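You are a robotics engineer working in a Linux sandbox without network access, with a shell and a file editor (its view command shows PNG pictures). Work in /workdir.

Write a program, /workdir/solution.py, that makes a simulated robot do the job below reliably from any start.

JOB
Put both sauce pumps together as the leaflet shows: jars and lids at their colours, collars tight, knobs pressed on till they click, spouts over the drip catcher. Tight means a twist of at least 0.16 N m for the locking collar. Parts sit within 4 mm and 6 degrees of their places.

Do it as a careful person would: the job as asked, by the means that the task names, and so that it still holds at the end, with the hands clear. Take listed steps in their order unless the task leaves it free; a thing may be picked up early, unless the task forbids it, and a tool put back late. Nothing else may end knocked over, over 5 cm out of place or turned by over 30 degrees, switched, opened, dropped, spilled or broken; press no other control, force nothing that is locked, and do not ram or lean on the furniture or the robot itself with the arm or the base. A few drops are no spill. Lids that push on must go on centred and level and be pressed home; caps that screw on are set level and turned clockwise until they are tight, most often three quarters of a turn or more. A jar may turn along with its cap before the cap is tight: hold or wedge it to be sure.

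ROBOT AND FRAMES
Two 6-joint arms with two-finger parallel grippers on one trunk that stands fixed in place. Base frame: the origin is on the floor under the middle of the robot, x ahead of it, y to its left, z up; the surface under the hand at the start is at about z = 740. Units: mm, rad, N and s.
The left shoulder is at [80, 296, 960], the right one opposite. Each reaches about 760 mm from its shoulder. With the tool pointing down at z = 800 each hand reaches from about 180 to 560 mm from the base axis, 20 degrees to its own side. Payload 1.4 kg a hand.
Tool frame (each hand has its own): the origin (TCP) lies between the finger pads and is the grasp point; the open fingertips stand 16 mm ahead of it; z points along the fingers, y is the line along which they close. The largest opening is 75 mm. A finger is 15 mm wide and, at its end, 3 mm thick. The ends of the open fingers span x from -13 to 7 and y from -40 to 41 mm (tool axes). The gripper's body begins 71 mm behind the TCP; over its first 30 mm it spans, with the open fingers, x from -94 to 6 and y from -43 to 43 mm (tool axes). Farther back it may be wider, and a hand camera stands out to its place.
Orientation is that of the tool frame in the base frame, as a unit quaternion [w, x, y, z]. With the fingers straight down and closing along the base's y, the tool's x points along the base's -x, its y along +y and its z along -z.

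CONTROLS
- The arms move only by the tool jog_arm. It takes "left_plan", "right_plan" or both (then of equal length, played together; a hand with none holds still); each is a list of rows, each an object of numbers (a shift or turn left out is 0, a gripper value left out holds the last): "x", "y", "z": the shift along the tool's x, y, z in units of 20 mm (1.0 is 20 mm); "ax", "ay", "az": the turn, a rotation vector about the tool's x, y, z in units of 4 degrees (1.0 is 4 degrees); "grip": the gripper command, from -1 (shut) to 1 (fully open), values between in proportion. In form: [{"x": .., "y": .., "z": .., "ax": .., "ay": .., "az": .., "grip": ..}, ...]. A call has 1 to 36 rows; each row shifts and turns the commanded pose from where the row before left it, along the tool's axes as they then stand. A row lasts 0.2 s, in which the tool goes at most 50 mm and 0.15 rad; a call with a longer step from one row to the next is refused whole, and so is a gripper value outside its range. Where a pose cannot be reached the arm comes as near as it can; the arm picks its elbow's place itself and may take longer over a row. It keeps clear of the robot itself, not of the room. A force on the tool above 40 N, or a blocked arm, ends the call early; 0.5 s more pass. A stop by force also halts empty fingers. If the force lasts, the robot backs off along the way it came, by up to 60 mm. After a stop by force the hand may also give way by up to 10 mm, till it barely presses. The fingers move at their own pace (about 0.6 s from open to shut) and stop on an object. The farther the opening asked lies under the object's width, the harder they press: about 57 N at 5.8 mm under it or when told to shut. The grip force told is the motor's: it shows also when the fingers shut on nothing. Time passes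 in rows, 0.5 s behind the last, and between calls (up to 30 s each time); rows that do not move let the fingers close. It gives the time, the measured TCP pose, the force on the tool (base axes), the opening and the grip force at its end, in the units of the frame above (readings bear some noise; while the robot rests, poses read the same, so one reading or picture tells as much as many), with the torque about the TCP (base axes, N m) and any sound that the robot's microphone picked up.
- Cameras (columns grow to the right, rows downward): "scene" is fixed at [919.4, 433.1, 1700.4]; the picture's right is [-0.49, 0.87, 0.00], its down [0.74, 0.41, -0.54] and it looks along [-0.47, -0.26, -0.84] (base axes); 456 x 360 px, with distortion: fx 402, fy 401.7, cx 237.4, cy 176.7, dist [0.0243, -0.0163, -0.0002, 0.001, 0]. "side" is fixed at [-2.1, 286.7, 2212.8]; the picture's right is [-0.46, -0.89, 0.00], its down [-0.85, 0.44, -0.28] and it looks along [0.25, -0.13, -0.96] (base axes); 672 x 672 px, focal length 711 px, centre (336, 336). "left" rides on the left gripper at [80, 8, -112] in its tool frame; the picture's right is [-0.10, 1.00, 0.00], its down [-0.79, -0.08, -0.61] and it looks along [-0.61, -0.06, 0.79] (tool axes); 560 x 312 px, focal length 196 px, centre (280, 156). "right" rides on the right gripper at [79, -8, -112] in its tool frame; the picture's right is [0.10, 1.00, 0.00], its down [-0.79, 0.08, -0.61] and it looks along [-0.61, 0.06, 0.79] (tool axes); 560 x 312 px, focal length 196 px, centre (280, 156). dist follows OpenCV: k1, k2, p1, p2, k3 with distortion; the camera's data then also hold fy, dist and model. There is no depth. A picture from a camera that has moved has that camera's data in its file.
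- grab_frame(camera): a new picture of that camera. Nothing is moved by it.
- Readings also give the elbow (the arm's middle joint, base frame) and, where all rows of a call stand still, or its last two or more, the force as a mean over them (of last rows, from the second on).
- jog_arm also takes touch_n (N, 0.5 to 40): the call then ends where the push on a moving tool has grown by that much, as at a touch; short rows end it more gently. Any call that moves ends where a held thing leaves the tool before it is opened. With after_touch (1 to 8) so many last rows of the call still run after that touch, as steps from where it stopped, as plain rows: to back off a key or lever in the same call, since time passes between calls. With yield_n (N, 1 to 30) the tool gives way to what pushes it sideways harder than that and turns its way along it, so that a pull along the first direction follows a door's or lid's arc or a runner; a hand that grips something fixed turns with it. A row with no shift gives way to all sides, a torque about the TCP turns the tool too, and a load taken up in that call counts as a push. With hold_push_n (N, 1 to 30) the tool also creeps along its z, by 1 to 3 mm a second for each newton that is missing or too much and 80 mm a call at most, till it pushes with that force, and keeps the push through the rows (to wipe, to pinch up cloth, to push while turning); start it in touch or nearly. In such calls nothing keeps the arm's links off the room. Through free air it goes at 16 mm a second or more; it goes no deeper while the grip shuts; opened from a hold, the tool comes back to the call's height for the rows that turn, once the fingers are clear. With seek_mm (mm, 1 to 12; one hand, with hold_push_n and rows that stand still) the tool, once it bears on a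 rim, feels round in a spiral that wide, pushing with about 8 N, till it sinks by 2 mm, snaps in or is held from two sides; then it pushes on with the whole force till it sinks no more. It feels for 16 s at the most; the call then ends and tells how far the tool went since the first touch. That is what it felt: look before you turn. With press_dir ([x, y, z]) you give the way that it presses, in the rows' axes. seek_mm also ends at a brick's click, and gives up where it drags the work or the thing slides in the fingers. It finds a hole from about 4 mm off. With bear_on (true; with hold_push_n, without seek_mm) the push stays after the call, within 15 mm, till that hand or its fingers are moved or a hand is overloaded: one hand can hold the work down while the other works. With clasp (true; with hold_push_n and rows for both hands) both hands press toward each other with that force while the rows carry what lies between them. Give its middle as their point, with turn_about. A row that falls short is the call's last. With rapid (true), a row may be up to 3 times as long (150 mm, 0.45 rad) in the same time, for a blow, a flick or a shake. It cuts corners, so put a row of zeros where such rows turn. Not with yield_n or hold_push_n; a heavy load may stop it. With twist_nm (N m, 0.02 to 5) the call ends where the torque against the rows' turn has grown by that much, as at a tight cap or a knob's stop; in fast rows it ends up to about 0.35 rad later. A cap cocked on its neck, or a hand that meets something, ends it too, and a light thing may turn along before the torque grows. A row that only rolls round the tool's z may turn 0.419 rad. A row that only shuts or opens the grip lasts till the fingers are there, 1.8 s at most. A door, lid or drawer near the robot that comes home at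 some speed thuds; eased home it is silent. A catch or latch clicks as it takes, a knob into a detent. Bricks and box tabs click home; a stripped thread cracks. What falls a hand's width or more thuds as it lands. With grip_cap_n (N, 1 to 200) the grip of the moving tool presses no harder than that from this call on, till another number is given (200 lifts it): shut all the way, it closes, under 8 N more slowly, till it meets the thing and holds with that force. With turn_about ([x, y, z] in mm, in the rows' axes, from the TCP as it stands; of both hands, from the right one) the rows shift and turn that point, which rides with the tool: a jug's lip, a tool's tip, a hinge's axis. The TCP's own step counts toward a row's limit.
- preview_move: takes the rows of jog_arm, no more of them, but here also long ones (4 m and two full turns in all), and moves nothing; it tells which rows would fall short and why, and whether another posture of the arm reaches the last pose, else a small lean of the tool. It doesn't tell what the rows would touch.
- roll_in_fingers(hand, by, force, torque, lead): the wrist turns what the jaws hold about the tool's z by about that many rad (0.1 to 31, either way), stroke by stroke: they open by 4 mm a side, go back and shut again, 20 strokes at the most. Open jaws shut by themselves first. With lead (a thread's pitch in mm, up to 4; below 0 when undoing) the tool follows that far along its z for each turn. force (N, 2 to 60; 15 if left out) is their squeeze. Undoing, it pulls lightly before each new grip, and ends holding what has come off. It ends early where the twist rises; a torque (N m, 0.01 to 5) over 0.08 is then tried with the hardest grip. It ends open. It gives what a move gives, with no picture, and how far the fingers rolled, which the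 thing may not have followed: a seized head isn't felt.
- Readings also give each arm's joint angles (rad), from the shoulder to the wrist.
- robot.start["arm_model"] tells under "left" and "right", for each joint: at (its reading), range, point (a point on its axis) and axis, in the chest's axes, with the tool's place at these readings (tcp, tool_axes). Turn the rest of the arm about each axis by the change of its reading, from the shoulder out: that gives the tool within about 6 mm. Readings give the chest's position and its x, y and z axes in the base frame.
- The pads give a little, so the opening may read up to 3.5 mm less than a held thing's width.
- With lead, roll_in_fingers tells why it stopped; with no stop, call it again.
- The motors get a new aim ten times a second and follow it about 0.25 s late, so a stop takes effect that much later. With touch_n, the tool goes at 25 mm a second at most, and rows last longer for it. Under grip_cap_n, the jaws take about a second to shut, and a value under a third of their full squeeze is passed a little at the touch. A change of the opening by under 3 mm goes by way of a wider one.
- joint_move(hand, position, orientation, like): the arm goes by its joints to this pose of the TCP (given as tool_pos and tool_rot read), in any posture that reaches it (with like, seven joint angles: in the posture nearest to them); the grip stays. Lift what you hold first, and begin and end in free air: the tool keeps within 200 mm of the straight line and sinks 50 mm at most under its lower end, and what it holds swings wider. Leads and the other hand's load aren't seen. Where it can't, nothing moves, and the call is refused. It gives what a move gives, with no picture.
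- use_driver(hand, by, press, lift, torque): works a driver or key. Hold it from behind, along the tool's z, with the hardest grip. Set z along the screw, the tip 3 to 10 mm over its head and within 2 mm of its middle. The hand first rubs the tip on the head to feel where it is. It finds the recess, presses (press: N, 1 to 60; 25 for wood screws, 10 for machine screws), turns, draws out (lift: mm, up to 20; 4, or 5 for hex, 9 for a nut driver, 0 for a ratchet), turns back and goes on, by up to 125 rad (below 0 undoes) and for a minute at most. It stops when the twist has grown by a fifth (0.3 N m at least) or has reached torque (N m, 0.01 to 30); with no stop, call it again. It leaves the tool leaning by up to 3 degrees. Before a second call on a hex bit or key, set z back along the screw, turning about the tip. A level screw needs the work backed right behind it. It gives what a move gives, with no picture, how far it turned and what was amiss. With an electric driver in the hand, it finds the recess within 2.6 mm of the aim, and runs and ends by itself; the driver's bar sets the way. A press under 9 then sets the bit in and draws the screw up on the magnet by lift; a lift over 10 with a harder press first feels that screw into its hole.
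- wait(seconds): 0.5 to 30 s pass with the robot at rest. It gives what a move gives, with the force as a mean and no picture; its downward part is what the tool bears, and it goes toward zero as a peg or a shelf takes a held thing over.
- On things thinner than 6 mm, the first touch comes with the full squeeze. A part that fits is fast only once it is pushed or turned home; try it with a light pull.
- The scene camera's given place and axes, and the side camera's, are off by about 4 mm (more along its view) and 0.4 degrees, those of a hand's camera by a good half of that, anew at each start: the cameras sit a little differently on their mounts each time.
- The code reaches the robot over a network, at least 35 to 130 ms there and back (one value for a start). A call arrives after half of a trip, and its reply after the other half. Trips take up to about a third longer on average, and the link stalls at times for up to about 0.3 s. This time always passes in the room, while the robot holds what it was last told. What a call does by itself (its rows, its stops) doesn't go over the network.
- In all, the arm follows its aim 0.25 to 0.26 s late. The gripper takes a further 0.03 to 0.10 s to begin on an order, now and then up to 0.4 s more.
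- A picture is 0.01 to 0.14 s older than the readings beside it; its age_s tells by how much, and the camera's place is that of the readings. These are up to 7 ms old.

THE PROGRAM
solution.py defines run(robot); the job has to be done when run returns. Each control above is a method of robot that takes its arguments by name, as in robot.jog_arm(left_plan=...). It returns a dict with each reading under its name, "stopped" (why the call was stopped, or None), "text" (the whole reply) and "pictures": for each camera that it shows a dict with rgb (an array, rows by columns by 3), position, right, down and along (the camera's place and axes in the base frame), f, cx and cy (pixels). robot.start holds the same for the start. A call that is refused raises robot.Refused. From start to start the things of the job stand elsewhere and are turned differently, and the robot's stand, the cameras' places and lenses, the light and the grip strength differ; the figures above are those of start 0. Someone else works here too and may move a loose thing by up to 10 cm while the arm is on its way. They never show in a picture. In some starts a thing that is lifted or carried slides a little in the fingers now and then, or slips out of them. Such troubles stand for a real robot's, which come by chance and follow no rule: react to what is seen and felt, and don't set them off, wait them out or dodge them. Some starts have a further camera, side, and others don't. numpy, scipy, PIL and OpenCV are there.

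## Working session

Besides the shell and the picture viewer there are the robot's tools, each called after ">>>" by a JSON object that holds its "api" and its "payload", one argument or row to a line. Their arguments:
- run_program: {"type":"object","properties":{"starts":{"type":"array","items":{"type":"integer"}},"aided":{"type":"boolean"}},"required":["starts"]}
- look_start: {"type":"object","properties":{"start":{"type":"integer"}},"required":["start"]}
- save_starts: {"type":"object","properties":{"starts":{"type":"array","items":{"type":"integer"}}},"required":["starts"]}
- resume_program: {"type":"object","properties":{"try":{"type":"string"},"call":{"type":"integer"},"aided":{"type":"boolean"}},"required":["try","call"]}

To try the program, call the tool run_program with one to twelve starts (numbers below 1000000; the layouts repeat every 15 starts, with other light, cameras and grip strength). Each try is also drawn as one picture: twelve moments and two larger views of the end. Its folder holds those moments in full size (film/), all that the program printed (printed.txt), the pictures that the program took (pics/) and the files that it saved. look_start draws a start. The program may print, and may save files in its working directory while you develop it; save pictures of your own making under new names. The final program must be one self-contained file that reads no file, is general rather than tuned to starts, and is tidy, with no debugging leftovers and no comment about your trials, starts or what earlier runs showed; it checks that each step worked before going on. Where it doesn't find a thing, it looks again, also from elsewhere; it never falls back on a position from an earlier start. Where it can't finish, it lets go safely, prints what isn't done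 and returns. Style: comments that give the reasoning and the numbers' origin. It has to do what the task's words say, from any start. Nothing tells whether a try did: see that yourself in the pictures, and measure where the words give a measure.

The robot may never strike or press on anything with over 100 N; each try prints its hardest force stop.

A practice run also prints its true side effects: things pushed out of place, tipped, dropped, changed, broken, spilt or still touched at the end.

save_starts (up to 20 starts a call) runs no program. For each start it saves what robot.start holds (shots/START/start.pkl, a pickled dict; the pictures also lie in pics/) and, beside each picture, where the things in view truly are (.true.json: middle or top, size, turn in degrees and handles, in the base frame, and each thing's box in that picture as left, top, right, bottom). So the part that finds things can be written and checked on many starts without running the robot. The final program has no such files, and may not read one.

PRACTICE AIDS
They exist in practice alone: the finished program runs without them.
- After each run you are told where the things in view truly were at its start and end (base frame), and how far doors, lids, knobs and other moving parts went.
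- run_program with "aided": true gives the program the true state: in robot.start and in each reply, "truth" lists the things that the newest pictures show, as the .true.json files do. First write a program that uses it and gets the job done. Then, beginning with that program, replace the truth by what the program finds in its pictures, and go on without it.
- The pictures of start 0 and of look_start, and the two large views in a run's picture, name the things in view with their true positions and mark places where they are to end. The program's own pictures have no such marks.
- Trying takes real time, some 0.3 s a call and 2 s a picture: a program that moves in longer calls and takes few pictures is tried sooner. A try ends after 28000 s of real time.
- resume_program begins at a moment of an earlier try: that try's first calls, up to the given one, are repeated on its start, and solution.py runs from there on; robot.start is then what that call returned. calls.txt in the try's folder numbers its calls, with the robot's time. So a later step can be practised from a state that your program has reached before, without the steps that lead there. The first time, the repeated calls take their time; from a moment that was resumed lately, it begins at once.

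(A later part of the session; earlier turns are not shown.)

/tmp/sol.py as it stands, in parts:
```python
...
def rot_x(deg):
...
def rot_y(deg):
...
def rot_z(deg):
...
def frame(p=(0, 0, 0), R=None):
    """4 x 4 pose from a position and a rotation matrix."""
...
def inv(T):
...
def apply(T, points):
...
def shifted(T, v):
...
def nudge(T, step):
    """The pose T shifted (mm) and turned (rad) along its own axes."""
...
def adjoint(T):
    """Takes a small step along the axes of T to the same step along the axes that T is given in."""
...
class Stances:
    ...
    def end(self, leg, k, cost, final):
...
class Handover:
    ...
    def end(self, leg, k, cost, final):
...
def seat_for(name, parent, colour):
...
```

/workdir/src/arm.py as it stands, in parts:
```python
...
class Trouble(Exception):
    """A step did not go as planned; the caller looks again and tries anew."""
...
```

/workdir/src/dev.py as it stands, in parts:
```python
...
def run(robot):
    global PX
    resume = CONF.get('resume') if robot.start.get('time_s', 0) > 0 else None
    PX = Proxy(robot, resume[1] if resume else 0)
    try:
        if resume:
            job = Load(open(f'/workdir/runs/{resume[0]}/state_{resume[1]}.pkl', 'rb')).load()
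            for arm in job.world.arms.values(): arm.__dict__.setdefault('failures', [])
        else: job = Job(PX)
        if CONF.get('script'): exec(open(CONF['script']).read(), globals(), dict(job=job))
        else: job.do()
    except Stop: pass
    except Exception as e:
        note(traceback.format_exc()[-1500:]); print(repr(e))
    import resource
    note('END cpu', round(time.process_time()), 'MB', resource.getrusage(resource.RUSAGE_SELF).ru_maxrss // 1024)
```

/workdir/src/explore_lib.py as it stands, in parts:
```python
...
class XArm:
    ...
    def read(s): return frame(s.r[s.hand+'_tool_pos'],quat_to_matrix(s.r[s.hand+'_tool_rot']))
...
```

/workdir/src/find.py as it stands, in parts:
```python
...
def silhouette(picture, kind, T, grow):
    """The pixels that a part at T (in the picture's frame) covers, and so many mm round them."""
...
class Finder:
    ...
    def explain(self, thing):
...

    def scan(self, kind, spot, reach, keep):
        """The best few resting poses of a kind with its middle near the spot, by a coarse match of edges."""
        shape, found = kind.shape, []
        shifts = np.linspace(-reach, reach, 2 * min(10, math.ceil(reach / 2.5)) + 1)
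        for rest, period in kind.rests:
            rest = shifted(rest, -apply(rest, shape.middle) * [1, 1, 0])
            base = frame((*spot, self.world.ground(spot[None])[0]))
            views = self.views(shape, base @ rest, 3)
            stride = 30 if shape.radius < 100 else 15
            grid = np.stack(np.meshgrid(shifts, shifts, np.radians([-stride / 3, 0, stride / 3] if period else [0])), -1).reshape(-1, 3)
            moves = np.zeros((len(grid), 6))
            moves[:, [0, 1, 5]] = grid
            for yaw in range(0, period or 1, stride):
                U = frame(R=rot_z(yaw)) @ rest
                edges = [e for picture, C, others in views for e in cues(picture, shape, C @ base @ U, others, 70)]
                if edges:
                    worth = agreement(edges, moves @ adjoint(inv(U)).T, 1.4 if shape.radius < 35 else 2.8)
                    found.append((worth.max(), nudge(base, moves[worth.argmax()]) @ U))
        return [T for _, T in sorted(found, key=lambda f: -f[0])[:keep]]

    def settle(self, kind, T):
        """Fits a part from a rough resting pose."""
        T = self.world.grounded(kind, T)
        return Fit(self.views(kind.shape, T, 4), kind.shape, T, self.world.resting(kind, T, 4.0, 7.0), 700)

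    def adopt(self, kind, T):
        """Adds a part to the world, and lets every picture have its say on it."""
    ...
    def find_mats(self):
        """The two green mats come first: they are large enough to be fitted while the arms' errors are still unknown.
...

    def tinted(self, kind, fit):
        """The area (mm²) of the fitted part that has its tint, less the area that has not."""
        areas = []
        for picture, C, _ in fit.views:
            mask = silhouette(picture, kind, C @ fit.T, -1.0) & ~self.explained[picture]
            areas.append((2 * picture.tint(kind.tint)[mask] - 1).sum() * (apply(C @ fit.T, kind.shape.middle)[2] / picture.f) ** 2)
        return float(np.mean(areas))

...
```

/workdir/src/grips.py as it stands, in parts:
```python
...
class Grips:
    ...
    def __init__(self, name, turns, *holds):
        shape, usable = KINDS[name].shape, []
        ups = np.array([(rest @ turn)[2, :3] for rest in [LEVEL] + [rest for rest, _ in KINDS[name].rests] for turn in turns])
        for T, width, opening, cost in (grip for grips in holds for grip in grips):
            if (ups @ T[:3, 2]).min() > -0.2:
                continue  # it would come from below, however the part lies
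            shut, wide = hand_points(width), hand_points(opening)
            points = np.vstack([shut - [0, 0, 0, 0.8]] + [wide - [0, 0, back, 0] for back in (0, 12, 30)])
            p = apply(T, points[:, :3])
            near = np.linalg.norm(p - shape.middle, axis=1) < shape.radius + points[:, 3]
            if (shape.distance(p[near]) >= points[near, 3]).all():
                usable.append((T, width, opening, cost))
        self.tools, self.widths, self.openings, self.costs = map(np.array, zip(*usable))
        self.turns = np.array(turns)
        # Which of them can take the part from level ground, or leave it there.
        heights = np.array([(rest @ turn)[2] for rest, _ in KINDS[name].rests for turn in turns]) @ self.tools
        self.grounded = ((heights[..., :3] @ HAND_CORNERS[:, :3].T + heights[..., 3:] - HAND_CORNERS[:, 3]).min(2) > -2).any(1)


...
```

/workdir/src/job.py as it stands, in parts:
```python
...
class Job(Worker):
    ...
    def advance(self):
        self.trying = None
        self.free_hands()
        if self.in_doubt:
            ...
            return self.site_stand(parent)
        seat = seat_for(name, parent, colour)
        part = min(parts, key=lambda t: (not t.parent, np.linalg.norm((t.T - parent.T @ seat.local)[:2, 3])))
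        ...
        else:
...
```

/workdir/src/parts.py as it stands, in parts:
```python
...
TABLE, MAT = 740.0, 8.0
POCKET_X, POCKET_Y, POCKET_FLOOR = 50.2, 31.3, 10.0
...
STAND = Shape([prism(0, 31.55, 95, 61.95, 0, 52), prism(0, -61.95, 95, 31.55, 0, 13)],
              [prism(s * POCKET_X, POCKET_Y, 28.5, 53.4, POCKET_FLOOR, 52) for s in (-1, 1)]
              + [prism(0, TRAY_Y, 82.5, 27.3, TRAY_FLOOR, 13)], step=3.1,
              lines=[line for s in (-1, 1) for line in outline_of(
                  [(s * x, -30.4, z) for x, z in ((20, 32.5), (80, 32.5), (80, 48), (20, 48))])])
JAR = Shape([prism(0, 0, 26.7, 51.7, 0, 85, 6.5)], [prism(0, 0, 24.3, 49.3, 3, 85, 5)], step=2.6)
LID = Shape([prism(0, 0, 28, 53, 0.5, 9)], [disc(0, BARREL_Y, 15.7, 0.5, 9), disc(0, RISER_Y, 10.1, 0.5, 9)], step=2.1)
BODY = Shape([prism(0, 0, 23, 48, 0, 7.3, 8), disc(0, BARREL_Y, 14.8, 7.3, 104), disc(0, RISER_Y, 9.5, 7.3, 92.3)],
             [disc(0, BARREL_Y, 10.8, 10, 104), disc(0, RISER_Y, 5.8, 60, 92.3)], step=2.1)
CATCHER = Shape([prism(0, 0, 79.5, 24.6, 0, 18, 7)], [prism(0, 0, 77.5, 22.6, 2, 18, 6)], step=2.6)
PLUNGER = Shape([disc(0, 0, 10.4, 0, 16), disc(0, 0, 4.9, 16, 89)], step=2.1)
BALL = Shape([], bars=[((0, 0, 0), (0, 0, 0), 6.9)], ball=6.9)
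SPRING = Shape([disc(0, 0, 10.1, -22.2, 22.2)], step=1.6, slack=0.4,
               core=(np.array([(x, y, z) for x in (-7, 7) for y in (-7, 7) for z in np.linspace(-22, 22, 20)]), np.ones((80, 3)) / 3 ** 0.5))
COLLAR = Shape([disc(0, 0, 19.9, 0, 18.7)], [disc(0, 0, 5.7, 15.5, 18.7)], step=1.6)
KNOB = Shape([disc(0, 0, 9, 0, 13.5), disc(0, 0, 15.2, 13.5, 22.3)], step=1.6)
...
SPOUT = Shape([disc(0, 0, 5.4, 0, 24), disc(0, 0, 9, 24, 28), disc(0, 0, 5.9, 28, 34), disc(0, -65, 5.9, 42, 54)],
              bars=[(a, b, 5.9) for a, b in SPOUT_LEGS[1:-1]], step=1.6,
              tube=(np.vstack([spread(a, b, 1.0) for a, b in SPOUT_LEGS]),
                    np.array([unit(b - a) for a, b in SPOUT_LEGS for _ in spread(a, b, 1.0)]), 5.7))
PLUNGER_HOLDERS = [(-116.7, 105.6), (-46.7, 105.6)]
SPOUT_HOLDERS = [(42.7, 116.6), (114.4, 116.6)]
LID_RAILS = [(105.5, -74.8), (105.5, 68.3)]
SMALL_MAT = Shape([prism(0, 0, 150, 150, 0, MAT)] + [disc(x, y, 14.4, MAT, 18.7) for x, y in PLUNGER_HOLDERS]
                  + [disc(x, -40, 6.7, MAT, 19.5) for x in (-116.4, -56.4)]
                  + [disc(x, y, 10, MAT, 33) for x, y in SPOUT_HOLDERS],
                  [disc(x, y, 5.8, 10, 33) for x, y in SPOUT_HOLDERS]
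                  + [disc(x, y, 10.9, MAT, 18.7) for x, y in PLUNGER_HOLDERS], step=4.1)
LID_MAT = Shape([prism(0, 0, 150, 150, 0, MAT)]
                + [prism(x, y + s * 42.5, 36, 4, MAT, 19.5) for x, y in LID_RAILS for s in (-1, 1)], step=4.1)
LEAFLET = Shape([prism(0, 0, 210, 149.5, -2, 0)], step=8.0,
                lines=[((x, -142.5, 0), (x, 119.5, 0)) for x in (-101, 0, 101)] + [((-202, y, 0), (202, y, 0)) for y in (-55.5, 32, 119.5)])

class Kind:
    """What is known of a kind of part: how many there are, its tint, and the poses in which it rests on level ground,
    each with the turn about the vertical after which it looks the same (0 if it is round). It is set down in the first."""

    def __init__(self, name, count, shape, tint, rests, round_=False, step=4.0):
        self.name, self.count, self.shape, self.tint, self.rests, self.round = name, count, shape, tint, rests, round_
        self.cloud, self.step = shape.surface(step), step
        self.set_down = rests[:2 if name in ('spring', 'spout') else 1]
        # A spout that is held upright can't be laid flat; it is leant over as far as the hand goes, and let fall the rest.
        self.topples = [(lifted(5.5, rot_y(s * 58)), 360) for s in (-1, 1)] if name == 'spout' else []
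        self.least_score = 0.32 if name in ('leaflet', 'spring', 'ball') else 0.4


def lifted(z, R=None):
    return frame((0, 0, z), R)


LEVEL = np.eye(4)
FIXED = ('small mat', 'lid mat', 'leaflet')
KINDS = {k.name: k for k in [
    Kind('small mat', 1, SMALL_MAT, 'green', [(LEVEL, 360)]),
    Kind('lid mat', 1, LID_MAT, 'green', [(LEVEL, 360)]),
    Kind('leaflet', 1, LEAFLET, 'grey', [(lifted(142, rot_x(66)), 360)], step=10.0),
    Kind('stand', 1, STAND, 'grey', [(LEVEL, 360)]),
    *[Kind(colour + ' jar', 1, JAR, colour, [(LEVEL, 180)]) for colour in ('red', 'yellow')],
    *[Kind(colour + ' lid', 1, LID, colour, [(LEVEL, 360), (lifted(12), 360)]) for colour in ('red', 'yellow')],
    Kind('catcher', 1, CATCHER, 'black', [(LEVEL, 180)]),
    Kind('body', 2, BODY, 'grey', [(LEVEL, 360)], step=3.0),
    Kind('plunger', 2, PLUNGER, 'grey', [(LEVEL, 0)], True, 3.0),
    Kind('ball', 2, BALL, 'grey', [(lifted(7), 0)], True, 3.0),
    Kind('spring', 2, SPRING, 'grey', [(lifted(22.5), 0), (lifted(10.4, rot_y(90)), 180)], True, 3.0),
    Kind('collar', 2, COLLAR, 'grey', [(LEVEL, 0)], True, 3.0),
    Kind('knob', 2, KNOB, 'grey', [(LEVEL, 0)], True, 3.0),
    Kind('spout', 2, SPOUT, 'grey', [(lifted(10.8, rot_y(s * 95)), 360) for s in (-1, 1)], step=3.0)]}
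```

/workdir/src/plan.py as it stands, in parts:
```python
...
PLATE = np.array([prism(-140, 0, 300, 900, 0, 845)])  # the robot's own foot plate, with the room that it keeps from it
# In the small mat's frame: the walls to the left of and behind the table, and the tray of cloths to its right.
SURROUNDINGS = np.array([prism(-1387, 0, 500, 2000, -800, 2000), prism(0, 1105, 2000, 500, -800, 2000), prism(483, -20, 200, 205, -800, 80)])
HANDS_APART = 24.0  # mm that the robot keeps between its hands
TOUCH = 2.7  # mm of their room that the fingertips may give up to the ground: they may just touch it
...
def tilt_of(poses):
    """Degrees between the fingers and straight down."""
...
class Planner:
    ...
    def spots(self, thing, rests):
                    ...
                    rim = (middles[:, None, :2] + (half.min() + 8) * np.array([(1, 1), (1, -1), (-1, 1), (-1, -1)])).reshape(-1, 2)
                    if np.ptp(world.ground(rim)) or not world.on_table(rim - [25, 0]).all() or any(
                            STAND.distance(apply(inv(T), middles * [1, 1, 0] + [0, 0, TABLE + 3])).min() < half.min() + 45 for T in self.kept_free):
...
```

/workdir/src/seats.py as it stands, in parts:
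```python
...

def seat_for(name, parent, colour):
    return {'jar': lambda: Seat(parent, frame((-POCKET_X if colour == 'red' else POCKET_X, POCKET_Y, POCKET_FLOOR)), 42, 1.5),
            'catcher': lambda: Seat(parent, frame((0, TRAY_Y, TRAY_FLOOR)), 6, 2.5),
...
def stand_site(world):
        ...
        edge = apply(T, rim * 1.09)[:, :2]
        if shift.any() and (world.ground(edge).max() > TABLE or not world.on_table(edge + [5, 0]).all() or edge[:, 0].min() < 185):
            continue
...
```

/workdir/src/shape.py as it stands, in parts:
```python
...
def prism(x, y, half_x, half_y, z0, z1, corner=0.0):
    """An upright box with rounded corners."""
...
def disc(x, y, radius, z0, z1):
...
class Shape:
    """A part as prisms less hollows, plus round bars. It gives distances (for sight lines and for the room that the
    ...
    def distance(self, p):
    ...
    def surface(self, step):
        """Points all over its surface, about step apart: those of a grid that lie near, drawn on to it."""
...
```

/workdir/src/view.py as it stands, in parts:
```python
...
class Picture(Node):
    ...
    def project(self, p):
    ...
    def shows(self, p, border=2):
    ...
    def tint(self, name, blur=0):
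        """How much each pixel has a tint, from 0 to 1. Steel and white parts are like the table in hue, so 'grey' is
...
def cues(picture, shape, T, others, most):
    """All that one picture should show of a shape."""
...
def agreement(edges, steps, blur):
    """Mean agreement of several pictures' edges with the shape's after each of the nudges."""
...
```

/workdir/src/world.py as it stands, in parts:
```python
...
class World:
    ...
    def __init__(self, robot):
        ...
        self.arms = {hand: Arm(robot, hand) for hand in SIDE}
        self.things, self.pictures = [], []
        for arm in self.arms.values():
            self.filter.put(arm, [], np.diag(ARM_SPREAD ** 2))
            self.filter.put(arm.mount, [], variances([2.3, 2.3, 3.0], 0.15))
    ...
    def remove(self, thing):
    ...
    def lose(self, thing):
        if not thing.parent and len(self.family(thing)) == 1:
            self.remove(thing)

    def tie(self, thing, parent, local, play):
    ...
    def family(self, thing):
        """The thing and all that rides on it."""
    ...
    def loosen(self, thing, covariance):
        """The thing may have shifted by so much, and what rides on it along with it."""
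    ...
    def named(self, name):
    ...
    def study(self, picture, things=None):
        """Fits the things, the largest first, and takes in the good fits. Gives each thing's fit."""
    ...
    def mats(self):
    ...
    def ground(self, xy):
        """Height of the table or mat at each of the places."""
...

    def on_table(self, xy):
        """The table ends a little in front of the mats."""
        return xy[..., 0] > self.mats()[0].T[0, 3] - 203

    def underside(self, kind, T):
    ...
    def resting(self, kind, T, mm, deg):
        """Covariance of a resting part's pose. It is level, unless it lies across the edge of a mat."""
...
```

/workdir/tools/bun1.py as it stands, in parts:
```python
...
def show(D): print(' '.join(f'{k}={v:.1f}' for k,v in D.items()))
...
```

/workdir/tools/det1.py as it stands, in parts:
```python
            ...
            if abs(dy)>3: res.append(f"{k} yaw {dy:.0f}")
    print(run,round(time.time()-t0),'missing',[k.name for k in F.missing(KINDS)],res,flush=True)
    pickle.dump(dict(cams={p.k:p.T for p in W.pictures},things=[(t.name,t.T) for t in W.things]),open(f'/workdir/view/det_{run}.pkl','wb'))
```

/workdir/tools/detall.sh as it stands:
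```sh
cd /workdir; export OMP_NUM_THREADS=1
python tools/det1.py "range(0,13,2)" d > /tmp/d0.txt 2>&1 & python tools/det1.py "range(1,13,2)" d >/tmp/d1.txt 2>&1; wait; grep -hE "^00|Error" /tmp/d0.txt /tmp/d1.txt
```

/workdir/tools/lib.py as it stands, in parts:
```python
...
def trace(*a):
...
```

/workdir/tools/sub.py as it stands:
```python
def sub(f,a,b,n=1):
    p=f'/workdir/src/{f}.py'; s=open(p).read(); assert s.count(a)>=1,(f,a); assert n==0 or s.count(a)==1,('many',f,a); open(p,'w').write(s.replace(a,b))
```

View /workdir/view/a.png

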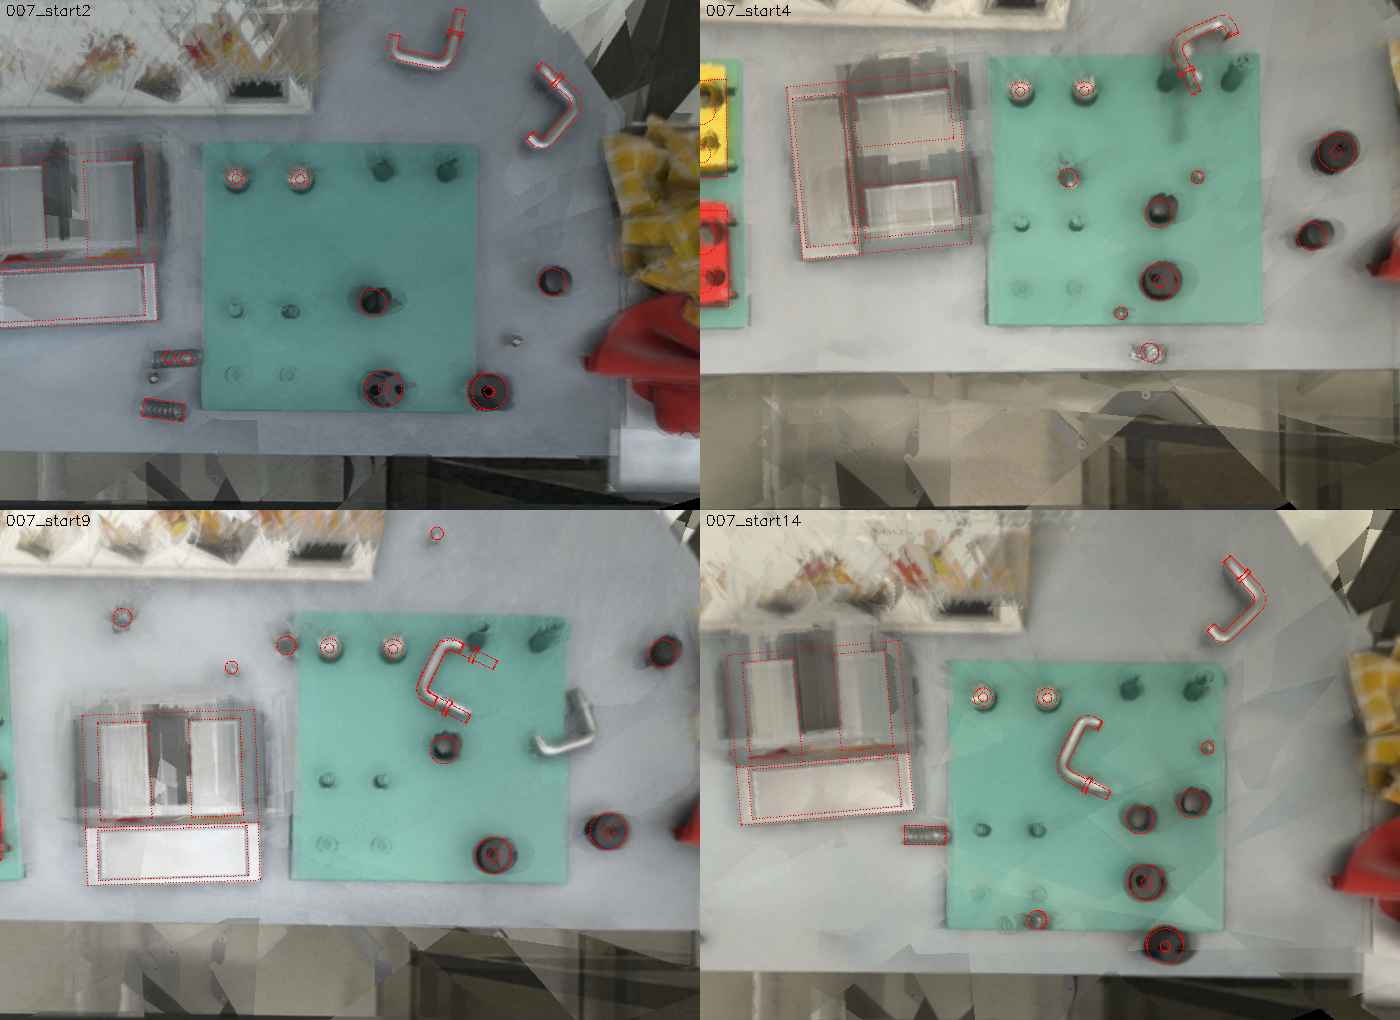

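```bash
cd /workdir/tools; python3 - <<'EOF'
from sub import sub
s=open('/workdir/src/parts.py').read()
i=s.index('class Kind:')
s=s[:i]+'''class Kind:
    """What is known of a kind of part: how many there are, its tint, the poses in which it usually rests on level
    ground, and those in which it may land after a fall. With each pose goes the turn about the vertical after which
    it looks the same (0 if it is round)."""

    def __init__(self, name, count, shape, tint, rests, falls=(), round_=False, step=4.0, least_score=0.38):
        self.name, self.count, self.shape, self.tint, self.rests, self.round = name, count, shape, tint, rests, round_
        self.cloud, self.step = shape.surface(step), step
        self.least_score = least_score  # the share of its edges that a picture has to show
        self.falls = [(lifted(-(self.cloud @ R[2]).min(), R), period) for R, period in falls]
        self.set_down = rests[:2 if name in ('spring', 'spout') else 1]
        # A spout that is held upright can't be laid flat; it is leant over as far as the hand goes, and let fall the rest.
        self.topples = [(lifted(5.5, rot_y(s * 58)), 360) for s in (-1, 1)] if name == 'spout' else []


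def lifted(z, R=None):
    return frame((0, 0, z), R)


LEVEL, UPSIDE_DOWN = np.eye(4), rot_y(180)
FIXED = ('small mat', 'lid mat', 'leaflet')
KINDS = {k.name: k for k in [
    Kind('small mat', 1, SMALL_MAT, 'green', [(LEVEL, 360)]),
    Kind('lid mat', 1, LID_MAT, 'green', [(LEVEL, 360)]),
    Kind('leaflet', 1, LEAFLET, 'grey', [(lifted(142, rot_x(66)), 360)], step=10.0, least_score=0.3),
    *[Kind(colour + ' jar', 1, JAR, colour, [(LEVEL, 180)], [(rot_y(90), 360), (rot_x(90), 360), (UPSIDE_DOWN, 180)],
           least_score=0.3) for colour in ('red', 'yellow')],
    *[Kind(colour + ' lid', 1, LID, colour, [(LEVEL, 360), (lifted(12), 360)]) for colour in ('red', 'yellow')],
    Kind('stand', 1, STAND, 'grey', [(LEVEL, 360)]),
    Kind('catcher', 1, CATCHER, 'black', [(LEVEL, 180)], [(UPSIDE_DOWN, 180)], least_score=0.35),
    Kind('body', 2, BODY, 'grey', [(LEVEL, 360)], [(R, 360) for R in (rot_y(95), rot_y(-95), rot_x(97), rot_x(-98))], step=3.0),
    Kind('collar', 2, COLLAR, 'black', [(LEVEL, 0)], [(UPSIDE_DOWN, 0), (rot_y(90), 360)], True, 3.0),
    Kind('knob', 2, KNOB, 'black', [(LEVEL, 0)], [(UPSIDE_DOWN, 0), (rot_y(90), 360), (rot_y(65), 360)], True, 3.0),
    Kind('plunger', 2, PLUNGER, 'grey', [(LEVEL, 0)], [(rot_y(94.3), 360)], True, 3.0),
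    Kind('spout', 2, SPOUT, 'grey', [(lifted(10.8, rot_y(s * 95)), 360) for s in (-1, 1)], step=3.0, least_score=0.35),
    Kind('spring', 2, SPRING, 'grey', [(lifted(22.5), 0), (lifted(10.4, rot_y(90)), 180)], (), True, 3.0, 0.32),
    Kind('ball', 2, BALL, 'grey', [(lifted(7), 0)], (), True, 3.0, 0.32)]}
'''
s=s.replace("COLLAR = Shape([disc(0, 0, 19.9, 0, 18.7)], [disc(0, 0, 5.7, 15.5, 18.7)], step=1.6)","COLLAR = Shape([disc(0, 0, 19.9, 0, 18.7)], [disc(0, 0, 5.7, 15.5, 18.7), disc(0, 0, 15.5, 0, 15.5)], step=1.6)")
s=s.replace("LID_RAILS = ","""# In the small mat's frame: the table as far as it is free, as left, right, front and back. It stands in a corner of
# the room, and a tray of cloths stands on its right end.
FREE_TABLE = (-887, 283, -199, 605)
SURROUNDINGS = np.array([prism(-1387, 0, 500, 2000, -800, 2000), prism(0, 1105, 2000, 500, -800, 2000), prism(483, -20, 200, 205, -800, 80)])
LID_RAILS = """)
open('/workdir/src/parts.py','w').write(s)
sub('plan','''# In the small mat's frame: the walls to the left of and behind the table, and the tray of cloths to its right.
SURROUNDINGS = np.array([prism(-1387, 0, 500, 2000, -800, 2000), prism(0, 1105, 2000, 500, -800, 2000), prism(483, -20, 200, 205, -800, 80)])
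''','')
sub('world','''    def on_table(self, xy):
        """The table ends a little in front of the mats."""
        return xy[..., 0] > self.mats()[0].T[0, 3] - 203
''','''    def on_table(self, xy, margin):
        mat, (left, right, front, back) = self.mats()[0].T, FREE_TABLE
        local = (xy - mat[:2, 3]) @ mat[:2, :2]
        return ((local > [left + margin, front + margin]) & (local < [right - margin, back - margin])).all(-1)
''')
sub('plan','world.on_table(rim - [25, 0])','world.on_table(rim, 21)')
sub('seats','world.on_table(edge + [5, 0])','world.on_table(edge, -9)')
sub('world','''        if not thing.parent and len(self.family(thing)) == 1:
            self.remove(thing)
''','''        self.misses.append((thing.kind, apply(thing.T, thing.shape.middle)))
        if not thing.parent and len(self.family(thing)) == 1:
            self.remove(thing)

    def move(self, thing, T, covariance):
        """The thing has been found at another place, with all that rides on it."""
        change = T @ inv(thing.T)
        for member in self.family(thing):
            member.T = change @ member.T
        self.loosen(thing, covariance)
''')
sub('world','''        self.things, self.pictures = [], []
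''','''        self.things, self.pictures = [], []
        self.misses = []  # the kinds and places of things that were not there when a hand came for them
''')
s=open('/workdir/src/find.py').read()
i=s.index('    def scan(self'); j=s.index('    def settle(self'); k=s.index('    def tinted(self')
s=s[:i]+'''    def scan(self, kind, rest, period, spot, reach):
        """The best few poses of a part that rests in that way within reach of the spot, by a coarse match of edges."""
        shape, found = kind.shape, []
        base = frame((*spot, self.world.ground(spot[None])[0]))
        views = self.views(shape, base @ rest, 3)
        stride = 30 if shape.radius < 100 else 15
        shifts = np.linspace(-reach, reach, 2 * min(10, math.ceil(reach / 2.5)) + 1)
        grid = np.stack(np.meshgrid(shifts, shifts, np.radians([-stride / 3, 0, stride / 3] if period else [0])), -1).reshape(-1, 3)
        moves = np.zeros((len(grid), 6))
        moves[:, [0, 1, 5]] = grid
        for yaw in range(0, period or 1, stride):
            U = frame(R=rot_z(yaw)) @ rest
            edges = [e for picture, C, others in views for e in cues(picture, shape, C @ base @ U, others, 70)]
            if edges:
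                worth = agreement(edges, moves @ adjoint(inv(U)).T, 1.4 if shape.radius < 35 else 2.8)
                found.append((worth.max(), nudge(base, moves[worth.argmax()]) @ U))
        return [T for _, T in sorted(found, key=lambda f: -f[0])[:2]]

'''+s[j:k]+'''    def plausible(self, kind, fit):
        """Whether a fit shows enough edges, has the part's tint, and takes up no room that another thing has."""
        if fit.score < kind.least_score:
            return False
        cloud = apply(fit.T, kind.cloud[::3])
        if any((t.shape.distance(apply(inv(t.T), cloud)) < 1).mean() > 0.15 for t in self.world.things
               if t.kind.tint != 'green' and kind.name != 'stand'):
            return False
        shares = []
        for picture, C, _ in fit.views:
            mask = silhouette(picture, kind, C @ fit.T, -1.0) & ~self.explained[picture]
            shares.append((picture.tint(kind.tint)[mask].sum(), mask.sum()))
        tinted, whole = np.sum(shares, 0)
        trace('      tint', round(tinted / max(whole, 1), 2))
        return tinted > (0.15 if kind.tint == 'grey' and kind.shape.radius > 45 else 0.5) * max(whole, 20)

    def best(self, kind, poses):
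        """The best plausible fit from those rough poses, as a list of one or none."""
        fits = sorted((self.settle(kind, T) for T in poses), key=lambda fit: -fit.score)
        trace('   ', kind.name, [(*apply(f.T, kind.shape.middle)[:2].round().astype(int).tolist(), round(180 - tilt_of(f.T)), round(f.score, 2)) for f in fits[:4]])
        return next(([fit] for fit in fits if self.plausible(kind, fit)), [])

    def best_near(self, kind, rests, spot, reach):
        return self.best(kind, [T for rest, period in rests for T in
                                self.scan(kind, shifted(rest, -apply(rest, kind.shape.middle) * [1, 1, 0]), period, spot, reach)])

    def missing(self, kind):
        return len(self.world.named(kind.name)) < kind.count

    def spots(self, kind):
        """The most promising places for a part of that kind: where its tint stands alone and is not accounted for."""
        size = kind.shape.radius * 0.35
        heat = self.heat(kind.tint, 8, size)
        heat = (heat - 0.7 * cv2.GaussianBlur(heat, (0, 0), (2 * size + 20) / self.CELL)) * self.world.on_table(self.cells, 6)
        for _ in range(10 if kind.shape.radius < 100 else 3):
            if heat.max() > 0.08:
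                spot = self.cells[np.unravel_index(heat.argmax(), heat.shape)]
                trace(spot, round(heat.max(), 2))
                heat = heat * (np.linalg.norm(self.cells - spot, axis=-1) > max(2 * size, 20))
                yield spot

    def find(self, kind):
        """Looks for the missing parts of a kind: as they usually rest, and then as they may have fallen. A clear fit
        is taken at once, a weak one only if no other spot has a better."""
        def trust(fit):
            middle = apply(fit.T, kind.shape.middle)
            return fit.score - 0.15 * sum(k is kind and np.linalg.norm(at - middle) < 15 for k, at in self.world.misses)

        def take(fit):
            if self.missing(kind) and self.plausible(kind, fit):
                others = self.best_near(kind, kind.rests + kind.falls, apply(fit.T, kind.shape.middle)[:2], 12) if fit.score < 0.55 or kind.round else []
                self.adopt(kind, max([fit] + others, key=lambda f: f.score).T)

        weak = []
        for rests in (kind.rests, kind.falls):
            for spot in self.spots(kind) if rests and self.missing(kind) else ():
                for fit in self.best_near(kind, rests, spot, min(0.55 * kind.shape.radius + 4, 60)):
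                    if trust(fit) > kind.least_score + 0.12:
                        take(fit)
                    else:
                        weak.append(fit)
                if not self.missing(kind):
                    return
            for fit in sorted(weak, key=trust, reverse=True):
                if rests is kind.falls or trust(fit) > kind.least_score + 0.04:
                    take(fit)

    def find_in_holders(self, kind, holders, period, depth):
        for spot in apply(self.world.mats()[0].T, [(x, y, 0) for x, y in holders])[:, :2]:
            for fit in self.best(kind, self.scan(kind, LEVEL, period, spot, 2.5)) if self.missing(kind) else ():
                self.adopt(kind, fit.T).rise = depth + 12

    def review(self):
        """Fits the things that are known already, and forgets the loose ones that the pictures no longer show."""
        world = self.world
        for thing in sorted(world.things, key=lambda t: (t.kind.tint != 'green', -t.shape.radius)):
            if thing.name not in FIXED and not thing.parent:
                fit = self.settle(thing.kind, thing.T)
                trace('review', thing.name, fit.score, fit.count)
                if fit.count and fit.score < thing.kind.least_score + 0.04:
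                    if len(world.family(thing)) == 1:
                        world.remove(thing)
                        continue
                    fit = max([fit] + [f for spot in self.spots(thing.kind) for f in self.best_near(thing.kind, thing.kind.rests, spot, 60)],
                              key=lambda f: f.score)
                world.move(thing, fit.T, world.resting(thing.kind, fit.T, 2.0, 2.0))
            for picture in self.pictures:
                world.study(picture, [thing])
            self.explain(thing)

    def find_all(self):
        """The kinds are looked for from the plainest to the faintest, so that no part is taken for a smaller one."""
        world = self.world
        if world.mats():
            self.review()
        else:
            self.find_mats()
        if not world.mats():
            raise Trouble('the mats are not to be seen')
        for picture in self.pictures:
            rays = picture.rays(np.dstack(np.mgrid[:picture.height, :picture.width][::-1])) @ picture.T[:3, :3].T
            floor = picture.T[:2, 3] + rays[..., :2] * (TABLE - picture.T[2, 3]) / np.minimum(rays[..., 2:], -1e-3)
            self.explained[picture] |= ~world.on_table(floor, 5)
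        for kind in KINDS.values():
            if kind.name == 'leaflet' and self.missing(kind):  # it stands behind the gap between the mats
                for fit in self.best_near(kind, kind.rests, np.mean([mat.T[:2, 3] for mat in world.mats()], 0) + [240, 0], 60):
                    self.adopt(kind, fit.T)
            if kind.name == 'plunger':
                self.find_in_holders(kind, PLUNGER_HOLDERS, 0, 10)
            if kind.name == 'spout':
                self.find_in_holders(kind, SPOUT_HOLDERS, 360, 25)
            if kind.name not in FIXED:
                self.find(kind)
'''
open('/workdir/src/find.py','w').write(s)
sub('grips',"for rest in [LEVEL] + [rest for rest, _ in KINDS[name].rests] for turn in turns])","for rest in [LEVEL] + rests for turn in turns])")
sub('grips',"        shape, usable = KINDS[name].shape, []\n","        shape, rests, usable = KINDS[name].shape, [rest for rest, _ in KINDS[name].rests + KINDS[name].falls], []\n")
sub('grips',"for rest, _ in KINDS[name].rests for turn in turns]) @ self.tools","for rest in rests for turn in turns]) @ self.tools")
sub('dev',"            for arm in job.world.arms.values(): arm.__dict__.setdefault('failures', [])\n","            for arm in job.world.arms.values(): arm.__dict__.setdefault('failures', [])\n            job.world.__dict__.setdefault('misses', [])\n")
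EOF
cd ..; sed -i 's/\[k.name for k in F.missing(KINDS)\]/[k.name for k in KINDS.values() if F.missing(k)]/' tools/det1.py; cat tools/lib.py | head -20; time bash tools/detall.sh
```

```text
import sys,pickle,time,os;sys.path[:0]=['/workdir/tools']
from zoom import *
DEBUG=False
def trace(*a):
    if DEBUG: print(*a)
def note(*a): pass
def mark(*a): pass
for _f in open('/workdir/src/ORDER').read().split(): exec(compile(open(f'/workdir/src/{_f}.py').read(),f'/workdir/src/{_f}.py','exec'))
np.set_printoptions(precision=2, suppress=True, linewidth=170)
def draw(pic,items,box=None,s=3,gamma=.8):
    box=box or (0,0,pic.width,pic.height)
    c=crop(pic.rgb,*box,s,gamma,grid=0)
    for e in items:
        if isinstance(e,Fit):
            k=0; E=[]
            for ed,_ in e.seen:
                if ed.picture is pic: E.append((ed.uv,e.found[k:k+len(ed.uv)]))
                k+=len(ed.uv)
        else: E=[(e.uv,np.ones(len(e.uv)))]
        for uv,fo in E:
006_start0 20 missing [] ['stand[486.0, 165.0, 766.0]t0:47', 'catcher[278.0, 525.0, 756.0]t12:17', 'red jar[419.0, 478.0, 790.0]t0:16', 'body[596.0, 551.0, 799.0]t8:14', 'red lid[370.0, 349.0, 764.0]t0:15', 'ball[479.0, -95.0, 755.0]t0:15', 'spring[364.0, 69.0, 750.0]t90:15', 'plunger[550.0, -5.0, 792.0]t0:15', 'spout[468.0, -153.0, 756.0]t95:16', 'yellow jar[413.0, 569.0, 790.0]t0:17', 'body[542.0, 435.0, 800.0]t0:15', 'yellow lid[513.0, 359.0, 764.0]t0:16', 'ball[331.0, 99.0, 747.0]t0:16', 'spring[661.0, -107.0, 762.0]t0:14', 'plunger[550.0, -75.0, 792.0]t0:15', 'spout[588.0, -263.0, 748.0]t95:14']
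007_start2 15 missing [] ['stand[432.0, 181.0, 766.0]t0:47', 'catcher[277.0, 505.0, 757.0]t0:16', 'red jar[365.0, 505.0, 790.0]t0:15', 'body[490.0, 655.0, 792.0]t0:15', 'red lid[320.0, 345.0, 764.0]t0:16', 'ball[326.0, -313.0, 747.0]t0:16', 'spring[245.0, 73.0, 750.0]t90:16', 'plunger[500.0, -5.0, 792.0]t0:15', 'spout[661.0, -211.0, 748.0]t95:15', 'yellow jar[334.0, 685.0, 782.0]t0:16', 'body[609.0, 470.0, 792.0]t0:15', 'yellow lid[463.0, 345.0, 764.0]t0:16', 'ball[280.0, 85.0, 747.0]t29:16', 'spring[302.0, 62.0, 750.0]t90:16', 'plunger[500.0, -75.0, 792.0]t0:15', 'spout[580.0, -342.0, 748.0]t95:13']
007_start4 22 missing ['stand'] ['stand[521.0, 51.0, 766.0]t0:999', 'catcher[377.0, 405.0, 757.0]t0:4', 'spout[577.0, -265.0, 782.0]t4:4', 'spout[643.0, -308.0, 752.0]t96:5']
007_start7 20 missing ['stand'] ['stand[437.0, 67.0, 766.0]t0:999', 'spring[230.0, -296.0, 762.0]t0:123', 'spout[557.0, -296.0, 756.0]t94:5', 'yellow jar[423.0, 547.0, 782.0]t0:8']
007_start9 20 missing [] ['spout[519.0, -240.0, 756.0]t95:5']
007_start12 21 missing ['collar'] ['stand[544.0, 114.0, 766.0]t0:47', 'catcher[373.0, 466.0, 757.0]t0:17', 'red jar[503.0, 407.0, 790.0]t0:15', 'body[615.0, 445.0, 800.0]t0:15', 'red lid[410.0, 304.0, 764.0]t0:17', 'ball[616.0, -175.0, 755.0]t0:16', 'spring[398.0, 90.0, 762.0]t0:17', 'plunger[599.0, -49.0, 792.0]t0:16', 'spout[541.0, -281.0, 756.0]t95:15', 'yellow jar[498.0, 532.0, 790.0]t0:15', 'body[761.0, 433.0, 792.0]t0:14', 'yellow lid[553.0, 299.0, 764.0]t0:16', 'ball[424.0, -60.0, 755.0]t0:16', 'spring[420.0, -283.0, 770.0]t0:16', 'plunger[599.0, -119.0, 792.0]t0:16', 'spout[638.0, -410.0, 748.0]t95:15', 'collar[363.0, -214.0, 757.0]t0:16']
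007_start14 34 missing ['body'] ['stand[459.0, 123.0, 766.0]t0:48', 'catcher[258.0, 501.0, 757.0]t0:16', 'red jar[388.0, 441.0, 790.0]t0:15', 'body[496.0, 558.0, 800.0]t0:114', 'red lid[296.0, 340.0, 764.0]t0:16', 'ball[231.0, 261.0, 747.0]t0:16', 'spring[257.0, -115.0, 770.0]t0:16', 'plunger[500.0, -55.0, 792.0]t0:15', 'spout[438.0, -174.0, 756.0]t95:21', 'yellow jar[360.0, 555.0, 790.0]t0:15', 'body[504.0, 448.0, 800.0]t0:16', 'yellow lid[439.0, 335.0, 764.0]t0:16', 'ball[447.0, -301.0, 755.0]t0:15', 'spring[348.0, 8.0, 750.0]t90:15', 'plunger[500.0, -125.0, 792.0]t0:15', 'spout[609.0, -323.0, 748.0]t95:15', 'collar[299.0, -235.0, 757.0]t0:16']
007_start1 16 missing [] ['stand[558.0, 174.0, 766.0]t0:48', 'catcher[377.0, 505.0, 757.0]t0:17', 'red jar[489.0, 528.0, 790.0]t0:16', 'body[620.0, 633.0, 797.0]t6:15', 'red lid[420.0, 345.0, 764.0]t0:16', 'ball[365.0, 114.0, 747.0]t0:16', 'spring[360.0, 152.0, 762.0]t0:17', 'plunger[600.0, -5.0, 792.0]t0:16', 'spout[566.0, -183.0, 756.0]t95:16', 'yellow jar[485.0, 676.0, 782.0]t0:16', 'body[671.0, 499.0, 796.0]t15:15', 'yellow lid[563.0, 345.0, 764.0]t0:16', 'ball[467.0, -23.0, 755.0]t0:16', 'spring[495.0, -90.0, 770.0]t0:16', 'plunger[600.0, -75.0, 792.0]t0:16', 'spout[616.0, -327.0, 748.0]t95:17']
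007_start3 18 missing [] ['stand[488.0, 107.0, 766.0]t0:48', 'catcher[336.0, 548.0, 757.0]t0:14', 'red jar[427.0, 420.0, 790.0]t0:16', 'body[676.0, 631.0, 792.0]t0:16', 'red lid[370.0, 295.0, 764.0]t0:16', 'ball[505.0, -38.0, 755.0]t0:16', 'spring[349.0, 199.0, 762.0]t0:16', 'plunger[550.0, -55.0, 792.0]t0:16', 'spout[498.0, -176.0, 756.0]t95:19', 'yellow jar[485.0, 603.0, 782.0]t0:16', 'body[611.0, 434.0, 798.0]t8:14', 'yellow lid[513.0, 295.0, 764.0]t0:16', 'ball[280.0, 23.0, 747.0]t0:16', 'spring[314.0, 147.0, 762.0]t0:16', 'plunger[550.0, -125.0, 792.0]t0:15', 'spout[583.0, -277.0, 752.0]t88:18']
007_start5 26 missing [] ['stand[501.0, 75.0, 766.0]t0:48', 'catcher[368.0, 414.0, 757.0]t0:17', 'red jar[466.0, 374.0, 790.0]t0:15', 'body[658.0, 495.0, 798.0]t8:14', 'red lid[404.0, 252.0, 764.0]t0:16', 'ball[547.0, -49.0, 747.0]t130:16', 'spring[417.0, -99.0, 770.0]t0:16', 'plunger[600.0, -105.0, 792.0]t0:16', 'spout[605.0, -230.0, 756.0]t95:17', 'yellow jar[509.0, 520.0, 789.0]t7:15', 'body[651.0, 392.0, 798.0]t8:16', 'yellow lid[547.0, 246.0, 764.0]t0:16', 'spring[564.0, -255.0, 770.0]t0:15', 'plunger[600.0, -175.0, 792.0]t0:15', 'spout[537.0, -340.0, 756.0]t95:17', 'collar[339.0, -258.0, 756.0]t20:16', 'ball[548.0, -144.0, 755.0]t0:16']
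007_start8 17 missing [] ['catcher[262.0, 465.0, 757.0]t0:8', 'yellow jar[344.0, 593.0, 788.0]t6:6', 'ball[543.0, -136.0, 755.0]t0:221', 'spout[525.0, -334.0, 752.0]t87:93']
007_start11 23 missing ['stand'] ['stand[505.0, 223.0, 766.0]t0:999', 'catcher[333.0, 556.0, 757.0]t0:7', 'yellow jar[445.0, 656.0, 790.0]t9:5']
007_start13 20 missing ['collar'] ['catcher[183.0, 488.0, 755.0]t12:6']
real	2m32.662s
user	4m29.682s
sys	0m0.893s
```

```bash
cd /workdir; cat /tmp/d0.txt /tmp/d1.txt | grep -B1 -A1 -E "^ +stand" | grep -v "^--" | sed 's/  */ /g' | paste -sd' ' | sed 's/ \[ \?\([0-9]\)/\n[\1/g' | cut -c1-170 | head -40
```

```text
[252. 536.] 0.37  stand [(216, 531, 7, 0.2), (279, 530, 7, 0.13)]
[600. 176.] 0.26  stand [(544, 166, 0, 0.6), (545, 165, 0, 0.6)]  tint 0.51
[292. 516.] 0.39  stand [(293, 511, 3, 0.21), (282, 499, 4, 0.15)]
[556. 200.] 0.25  stand [(499, 180, 0, 0.56), (499, 180, 0, 0.55)]  tint 0.47
[372. 400.] 0.4  stand [(427, 419, 21, 0.22), (431, 406, 9, 0.2)]
[648. 8.] 0.25  stand [(616, 60, 0, 0.33), (616, 60, 0, 0.33)]
[424. 320.] 0.24  stand [(427, 382, 21, 0.19), (425, 382, 19, 0.15)]
[364. 428.] 0.49
[224. 416.] 0.32  stand [(188, 425, 1, 0.2), (189, 442, 9, 0.14)]
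[608. 344.] 0.28  stand [(571, 295, 7, 0.14), (585, 290, 11, 0.12)]
[532. 404.] 0.25  stand [(571, 378, 6, 0.11), (590, 389, 10, 0.1)]
[240. 424.] 0.38
[324. 412.] 0.44  stand [(375, 412, 21, 0.2), (374, 410, 20, 0.19)]
[360. 324.] 0.26  stand [(385, 337, 8, 0.19), (324, 332, 5, 0.18)]
[380. 4.] 0.23  stand [(384, 60, 0, 0.6), (384, 60, 0, 0.57)]  tint 0.45
[372. 452.] 0.37  stand [(436, 453, 10, 0.18), (438, 445, 24, 0.14)]
[640. 100.] 0.27  stand [(605, 84, 0, 0.56), (605, 84, 0, 0.56)]  tint 0.51
[248. 520.] 0.34  stand [(198, 502, 21, 0.17), (198, 510, 19, 0.17)]
[536. 132.] 0.26  stand [(517, 123, 0, 0.51), (517, 123, 0, 0.51)]  tint 0.5  tint 0.5  stand [(517, 123, 0, 0.5), (517, 123, 0, 0.5)]  tint 0.5
[376. 500.] 0.36  stand [(441, 502, 6, 0.2), (437, 509, 21, 0.19)]
[648. 192.] 0.26  stand [(625, 172, 0, 0.58), (625, 172, 0, 0.58)]  tint 0.5
[328. 572.] 0.36  stand [(382, 565, 23, 0.21), (381, 551, 16, 0.2)]
[336. 476.] 0.28  stand [(377, 541, 8, 0.19), (382, 535, 23, 0.17)]
[588. 120.] 0.27  stand [(541, 102, 0, 0.53), (541, 102, 0, 0.53)]  tint 0.52  tint 0.52  stand [(542, 102, 0, 0.53), (541, 102, 0, 0.52)]  tint 0.52
[364. 412.] 0.43  stand [(416, 411, 19, 0.23), (418, 421, 22, 0.15)]
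[580. 88.] 0.25  stand [(564, 77, 0, 0.47), (564, 77, 0, 0.47)]  tint 0.41
[600. -240.] 0.25  stand [(580, -288, 7, 0.09), (620, -182, 7, 0.09)]  tint 0.41  stand [(564, 77, 0, 0.46), (564, 77, 0, 0.45)]  tint 0.41
[248. 464.] 0.33  stand [(297, 477, 10, 0.21), (297, 484, 19, 0.17)]
[372. 44.] 0.25  stand [(375, 103, 0, 0.62), (375, 103, 0, 0.62)]  tint 0.48
[340. 560.] 0.43  stand [(396, 551, 14, 0.21), (397, 563, 16, 0.18)]
[556. -176.] 0.27  stand [(493, -148, 4, 0.11), (511, -136, 5, 0.09)]
[344. 464.] 0.25  stand [(338, 454, 6, 0.21), (395, 510, 8, 0.15)]
[340. 588.] 0.49
[724. -8.] 0.25  stand [(745, -12, 0, 0.12), (689, 55, 0, 0.1)]
[156. 512.] 0.24  stand [(123, 501, 18, 0.29), (178, 537, 5, 0.11)]
[348. 88.] 0.2  stand [(295, 118, 0, 0.6), (295, 119, 0, 0.6)]  tint 0.49
```

```bash
cd /workdir/tools; python3 - <<'EOF'
from sub import sub
sub('find','''    def review(self):''','''    def marks(self, T):
        """How much the colour marks of a stand at T show red on the left and yellow on the right, less the opposite."""
        patch = np.array([(x, -30.6, z) for x in range(26, 75, 6) for z in (37, 40, 43)])
        seen = []
        for side in (-1, 1):
            shown = []
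            for picture in self.pictures:
                C = inv(picture.T) @ T
                p = apply(C, patch * [side, 1, 1])
                if inv(C)[1, 3] < -30 - 0.2 * inv(C)[2, 3] and picture.shows(p).all():
                    u, v = np.rint(picture.project(p)).astype(int).T
                    shown.append(side * (picture.tint('yellow') - picture.tint('red'))[v, u].mean())
            seen.append(max(shown, key=abs, default=0))
        return sum(seen) / 2

    def find_stand(self):
        """The stand is too smooth to show on the map, so the gap between the mats is searched, and then farther out.
        Its pockets look the same from both ends, but only its front has the colour marks."""
        kind, middle, fits = KINDS['stand'], np.mean([mat.T[:2, 3] for mat in self.world.mats()], 0), []
        for aside in (0, -110, 110):
            for ahead in (-100, 10, 120):
                poses = self.scan(kind, LEVEL, 360, middle + [ahead, aside], 60)
                for fit in self.best(kind, poses):
                    fits += [fit] + self.best(kind, [fit.T @ frame((0, 2 * POCKET_Y, 0), rot_z(180))])
            trace('marks', [(round(f.score, 2), round(self.marks(f.T), 2)) for f in fits])
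            fits = [fit for fit in fits if abs(self.marks(fit.T)) > 0.2]
            if fits:
                T = max(fits, key=lambda fit: fit.score).T
                self.world.red_side = -np.sign(self.marks(T))
                return T
        return None

    def review(self):''')
sub('find','''                    fit = max([fit] + [f for spot in self.spots(thing.kind) for f in self.best_near(thing.kind, thing.kind.rests, spot, 60)],
                              key=lambda f: f.score)
                world.move(thing, fit.T, world.resting(thing.kind, fit.T, 2.0, 2.0))''','''                    fit = self.find_stand() or fit
                world.move(thing, fit.T, world.resting(thing.kind, fit.T, 2.0, 2.0))''')
sub('find','''                T = max(fits, key=lambda fit: fit.score).T
                self.world.red_side = -np.sign(self.marks(T))
                return T
''','''                fit = max(fits, key=lambda fit: fit.score)
                self.world.red_side = -np.sign(self.marks(fit.T))
                return fit
''')
sub('find','''            if kind.name == 'plunger':
''','''            if kind.name == 'stand' and self.missing(kind):
                for fit in filter(None, [self.find_stand()]):
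                    self.adopt(kind, fit.T)
            if kind.name == 'plunger':
''')
sub('find',"if kind.name not in FIXED:\n                self.find(kind)","if kind.name not in FIXED + ('stand',):\n                self.find(kind)")
sub('find',"range(10 if kind.shape.radius < 100 else 3)","range(10)")
sub('world',"        self.misses = []  #","        self.red_side = None  # the sign of the red pocket's x in the stand's frame\n        self.misses = []  #")
sub('seats',"def seat_for(name, parent, colour):","def seat_for(name, parent, side):")
sub('seats',"-POCKET_X if colour == 'red' else POCKET_X","side * POCKET_X")
sub('job',"seat_for(name, parent, colour)","seat_for(name, parent, self.world.red_side * (1 if colour == 'red' else -1))")
sub('dev',"job.world.__dict__.setdefault('misses', [])","job.world.__dict__.setdefault('misses', []); job.world.__dict__.setdefault('red_side', -1)")
EOF
cd ..; time bash tools/detall.sh | cut -c1-400; grep -h marks /tmp/d0.txt /tmp/d1.txt | sed 's/np.float..//g' | cut -c1-150
```

```text
006_start0 23 missing [] ['yellow jar[413.0, 569.0, 790.0]t0:5']
007_start2 16 missing [] []
007_start4 18 missing [] ['spout[577.0, -265.0, 782.0]t4:4', 'spout[643.0, -308.0, 752.0]t96:5']
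007_start7 25 missing [] ['spring[230.0, -296.0, 762.0]t0:19', 'spout[557.0, -296.0, 756.0]t94:5', 'yellow jar[423.0, 547.0, 782.0]t0:8']
007_start9 20 missing [] ['spout[519.0, -240.0, 756.0]t95:5']
007_start12 25 missing ['collar'] []
007_start14 34 missing ['body'] ['body[496.0, 558.0, 800.0]t0:112', 'spout[438.0, -174.0, 756.0]t95:8']
007_start1 17 missing [] []
007_start3 17 missing [] ['spout[583.0, -277.0, 752.0]t88:4']
007_start5 20 missing [] ['catcher[368.0, 414.0, 757.0]t0:5', 'body[658.0, 495.0, 798.0]t8:5', 'yellow jar[509.0, 520.0, 789.0]t7:6', 'spout[537.0, -340.0, 756.0]t95:5']
007_start8 19 missing [] ['catcher[262.0, 465.0, 757.0]t0:8', 'yellow jar[344.0, 593.0, 788.0]t6:6', 'ball[543.0, -136.0, 755.0]t0:221', 'spout[525.0, -334.0, 752.0]t87:93']
007_start11 26 missing [] ['catcher[333.0, 556.0, 757.0]t0:7', 'yellow jar[445.0, 656.0, 790.0]t9:6']
007_start13 21 missing ['collar'] ['catcher[183.0, 488.0, 755.0]t12:6']
marks [(0.66, (1.0)), (0.59, 0.0), (0.61, 0.0), (0.66, (1.0))]
marks [(0.62, (0.97)), (0.55, 0.0), (0.56, 0.0), (0.62, (0.97))]
marks [(0.6, (1.0)), (0.51, (0.0))]
marks [(0.65, (0.92)), (0.6, 0.0), (0.6, 0.0), (0.65, (0.93))]
marks [(0.6, (0.36)), (0.45, 0.0), (0.61, (0.36)), (0.45, 0.0)]
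marks [(0.61, (1.0)), (0.54, 0.0), (0.61, (1.0)), (0.54, 0.0)]
marks [(0.55, (0.93)), (0.51, 0.0), (0.56, (0.93)), (0.51, 0.0)]
marks [(0.63, (1.0)), (0.58, 0.0), (0.64, (1.0)), (0.57, 0.0)]
marks [(0.62, (1.0)), (0.52, 0.0), (0.53, 0.0), (0.62, (1.0))]
marks [(0.59, (0.96)), (0.46, 0.0), (0.47, 0.0), (0.58, (0.97))]
marks [(0.62, (0.48)), (0.46, 0.0), (0.47, 0.0), (0.62, (0.48))]
marks [(0.49, (1.0)), (0.47, 0.0), (0.48, 0.0), (0.49, (1.0))]
marks [(0.61, (1.0)), (0.42, (0.0)), (0.6, (1.0)), (0.44, (0.0))]
real	2m41.311s
user	4m40.067s
sys	0m1.106s
```

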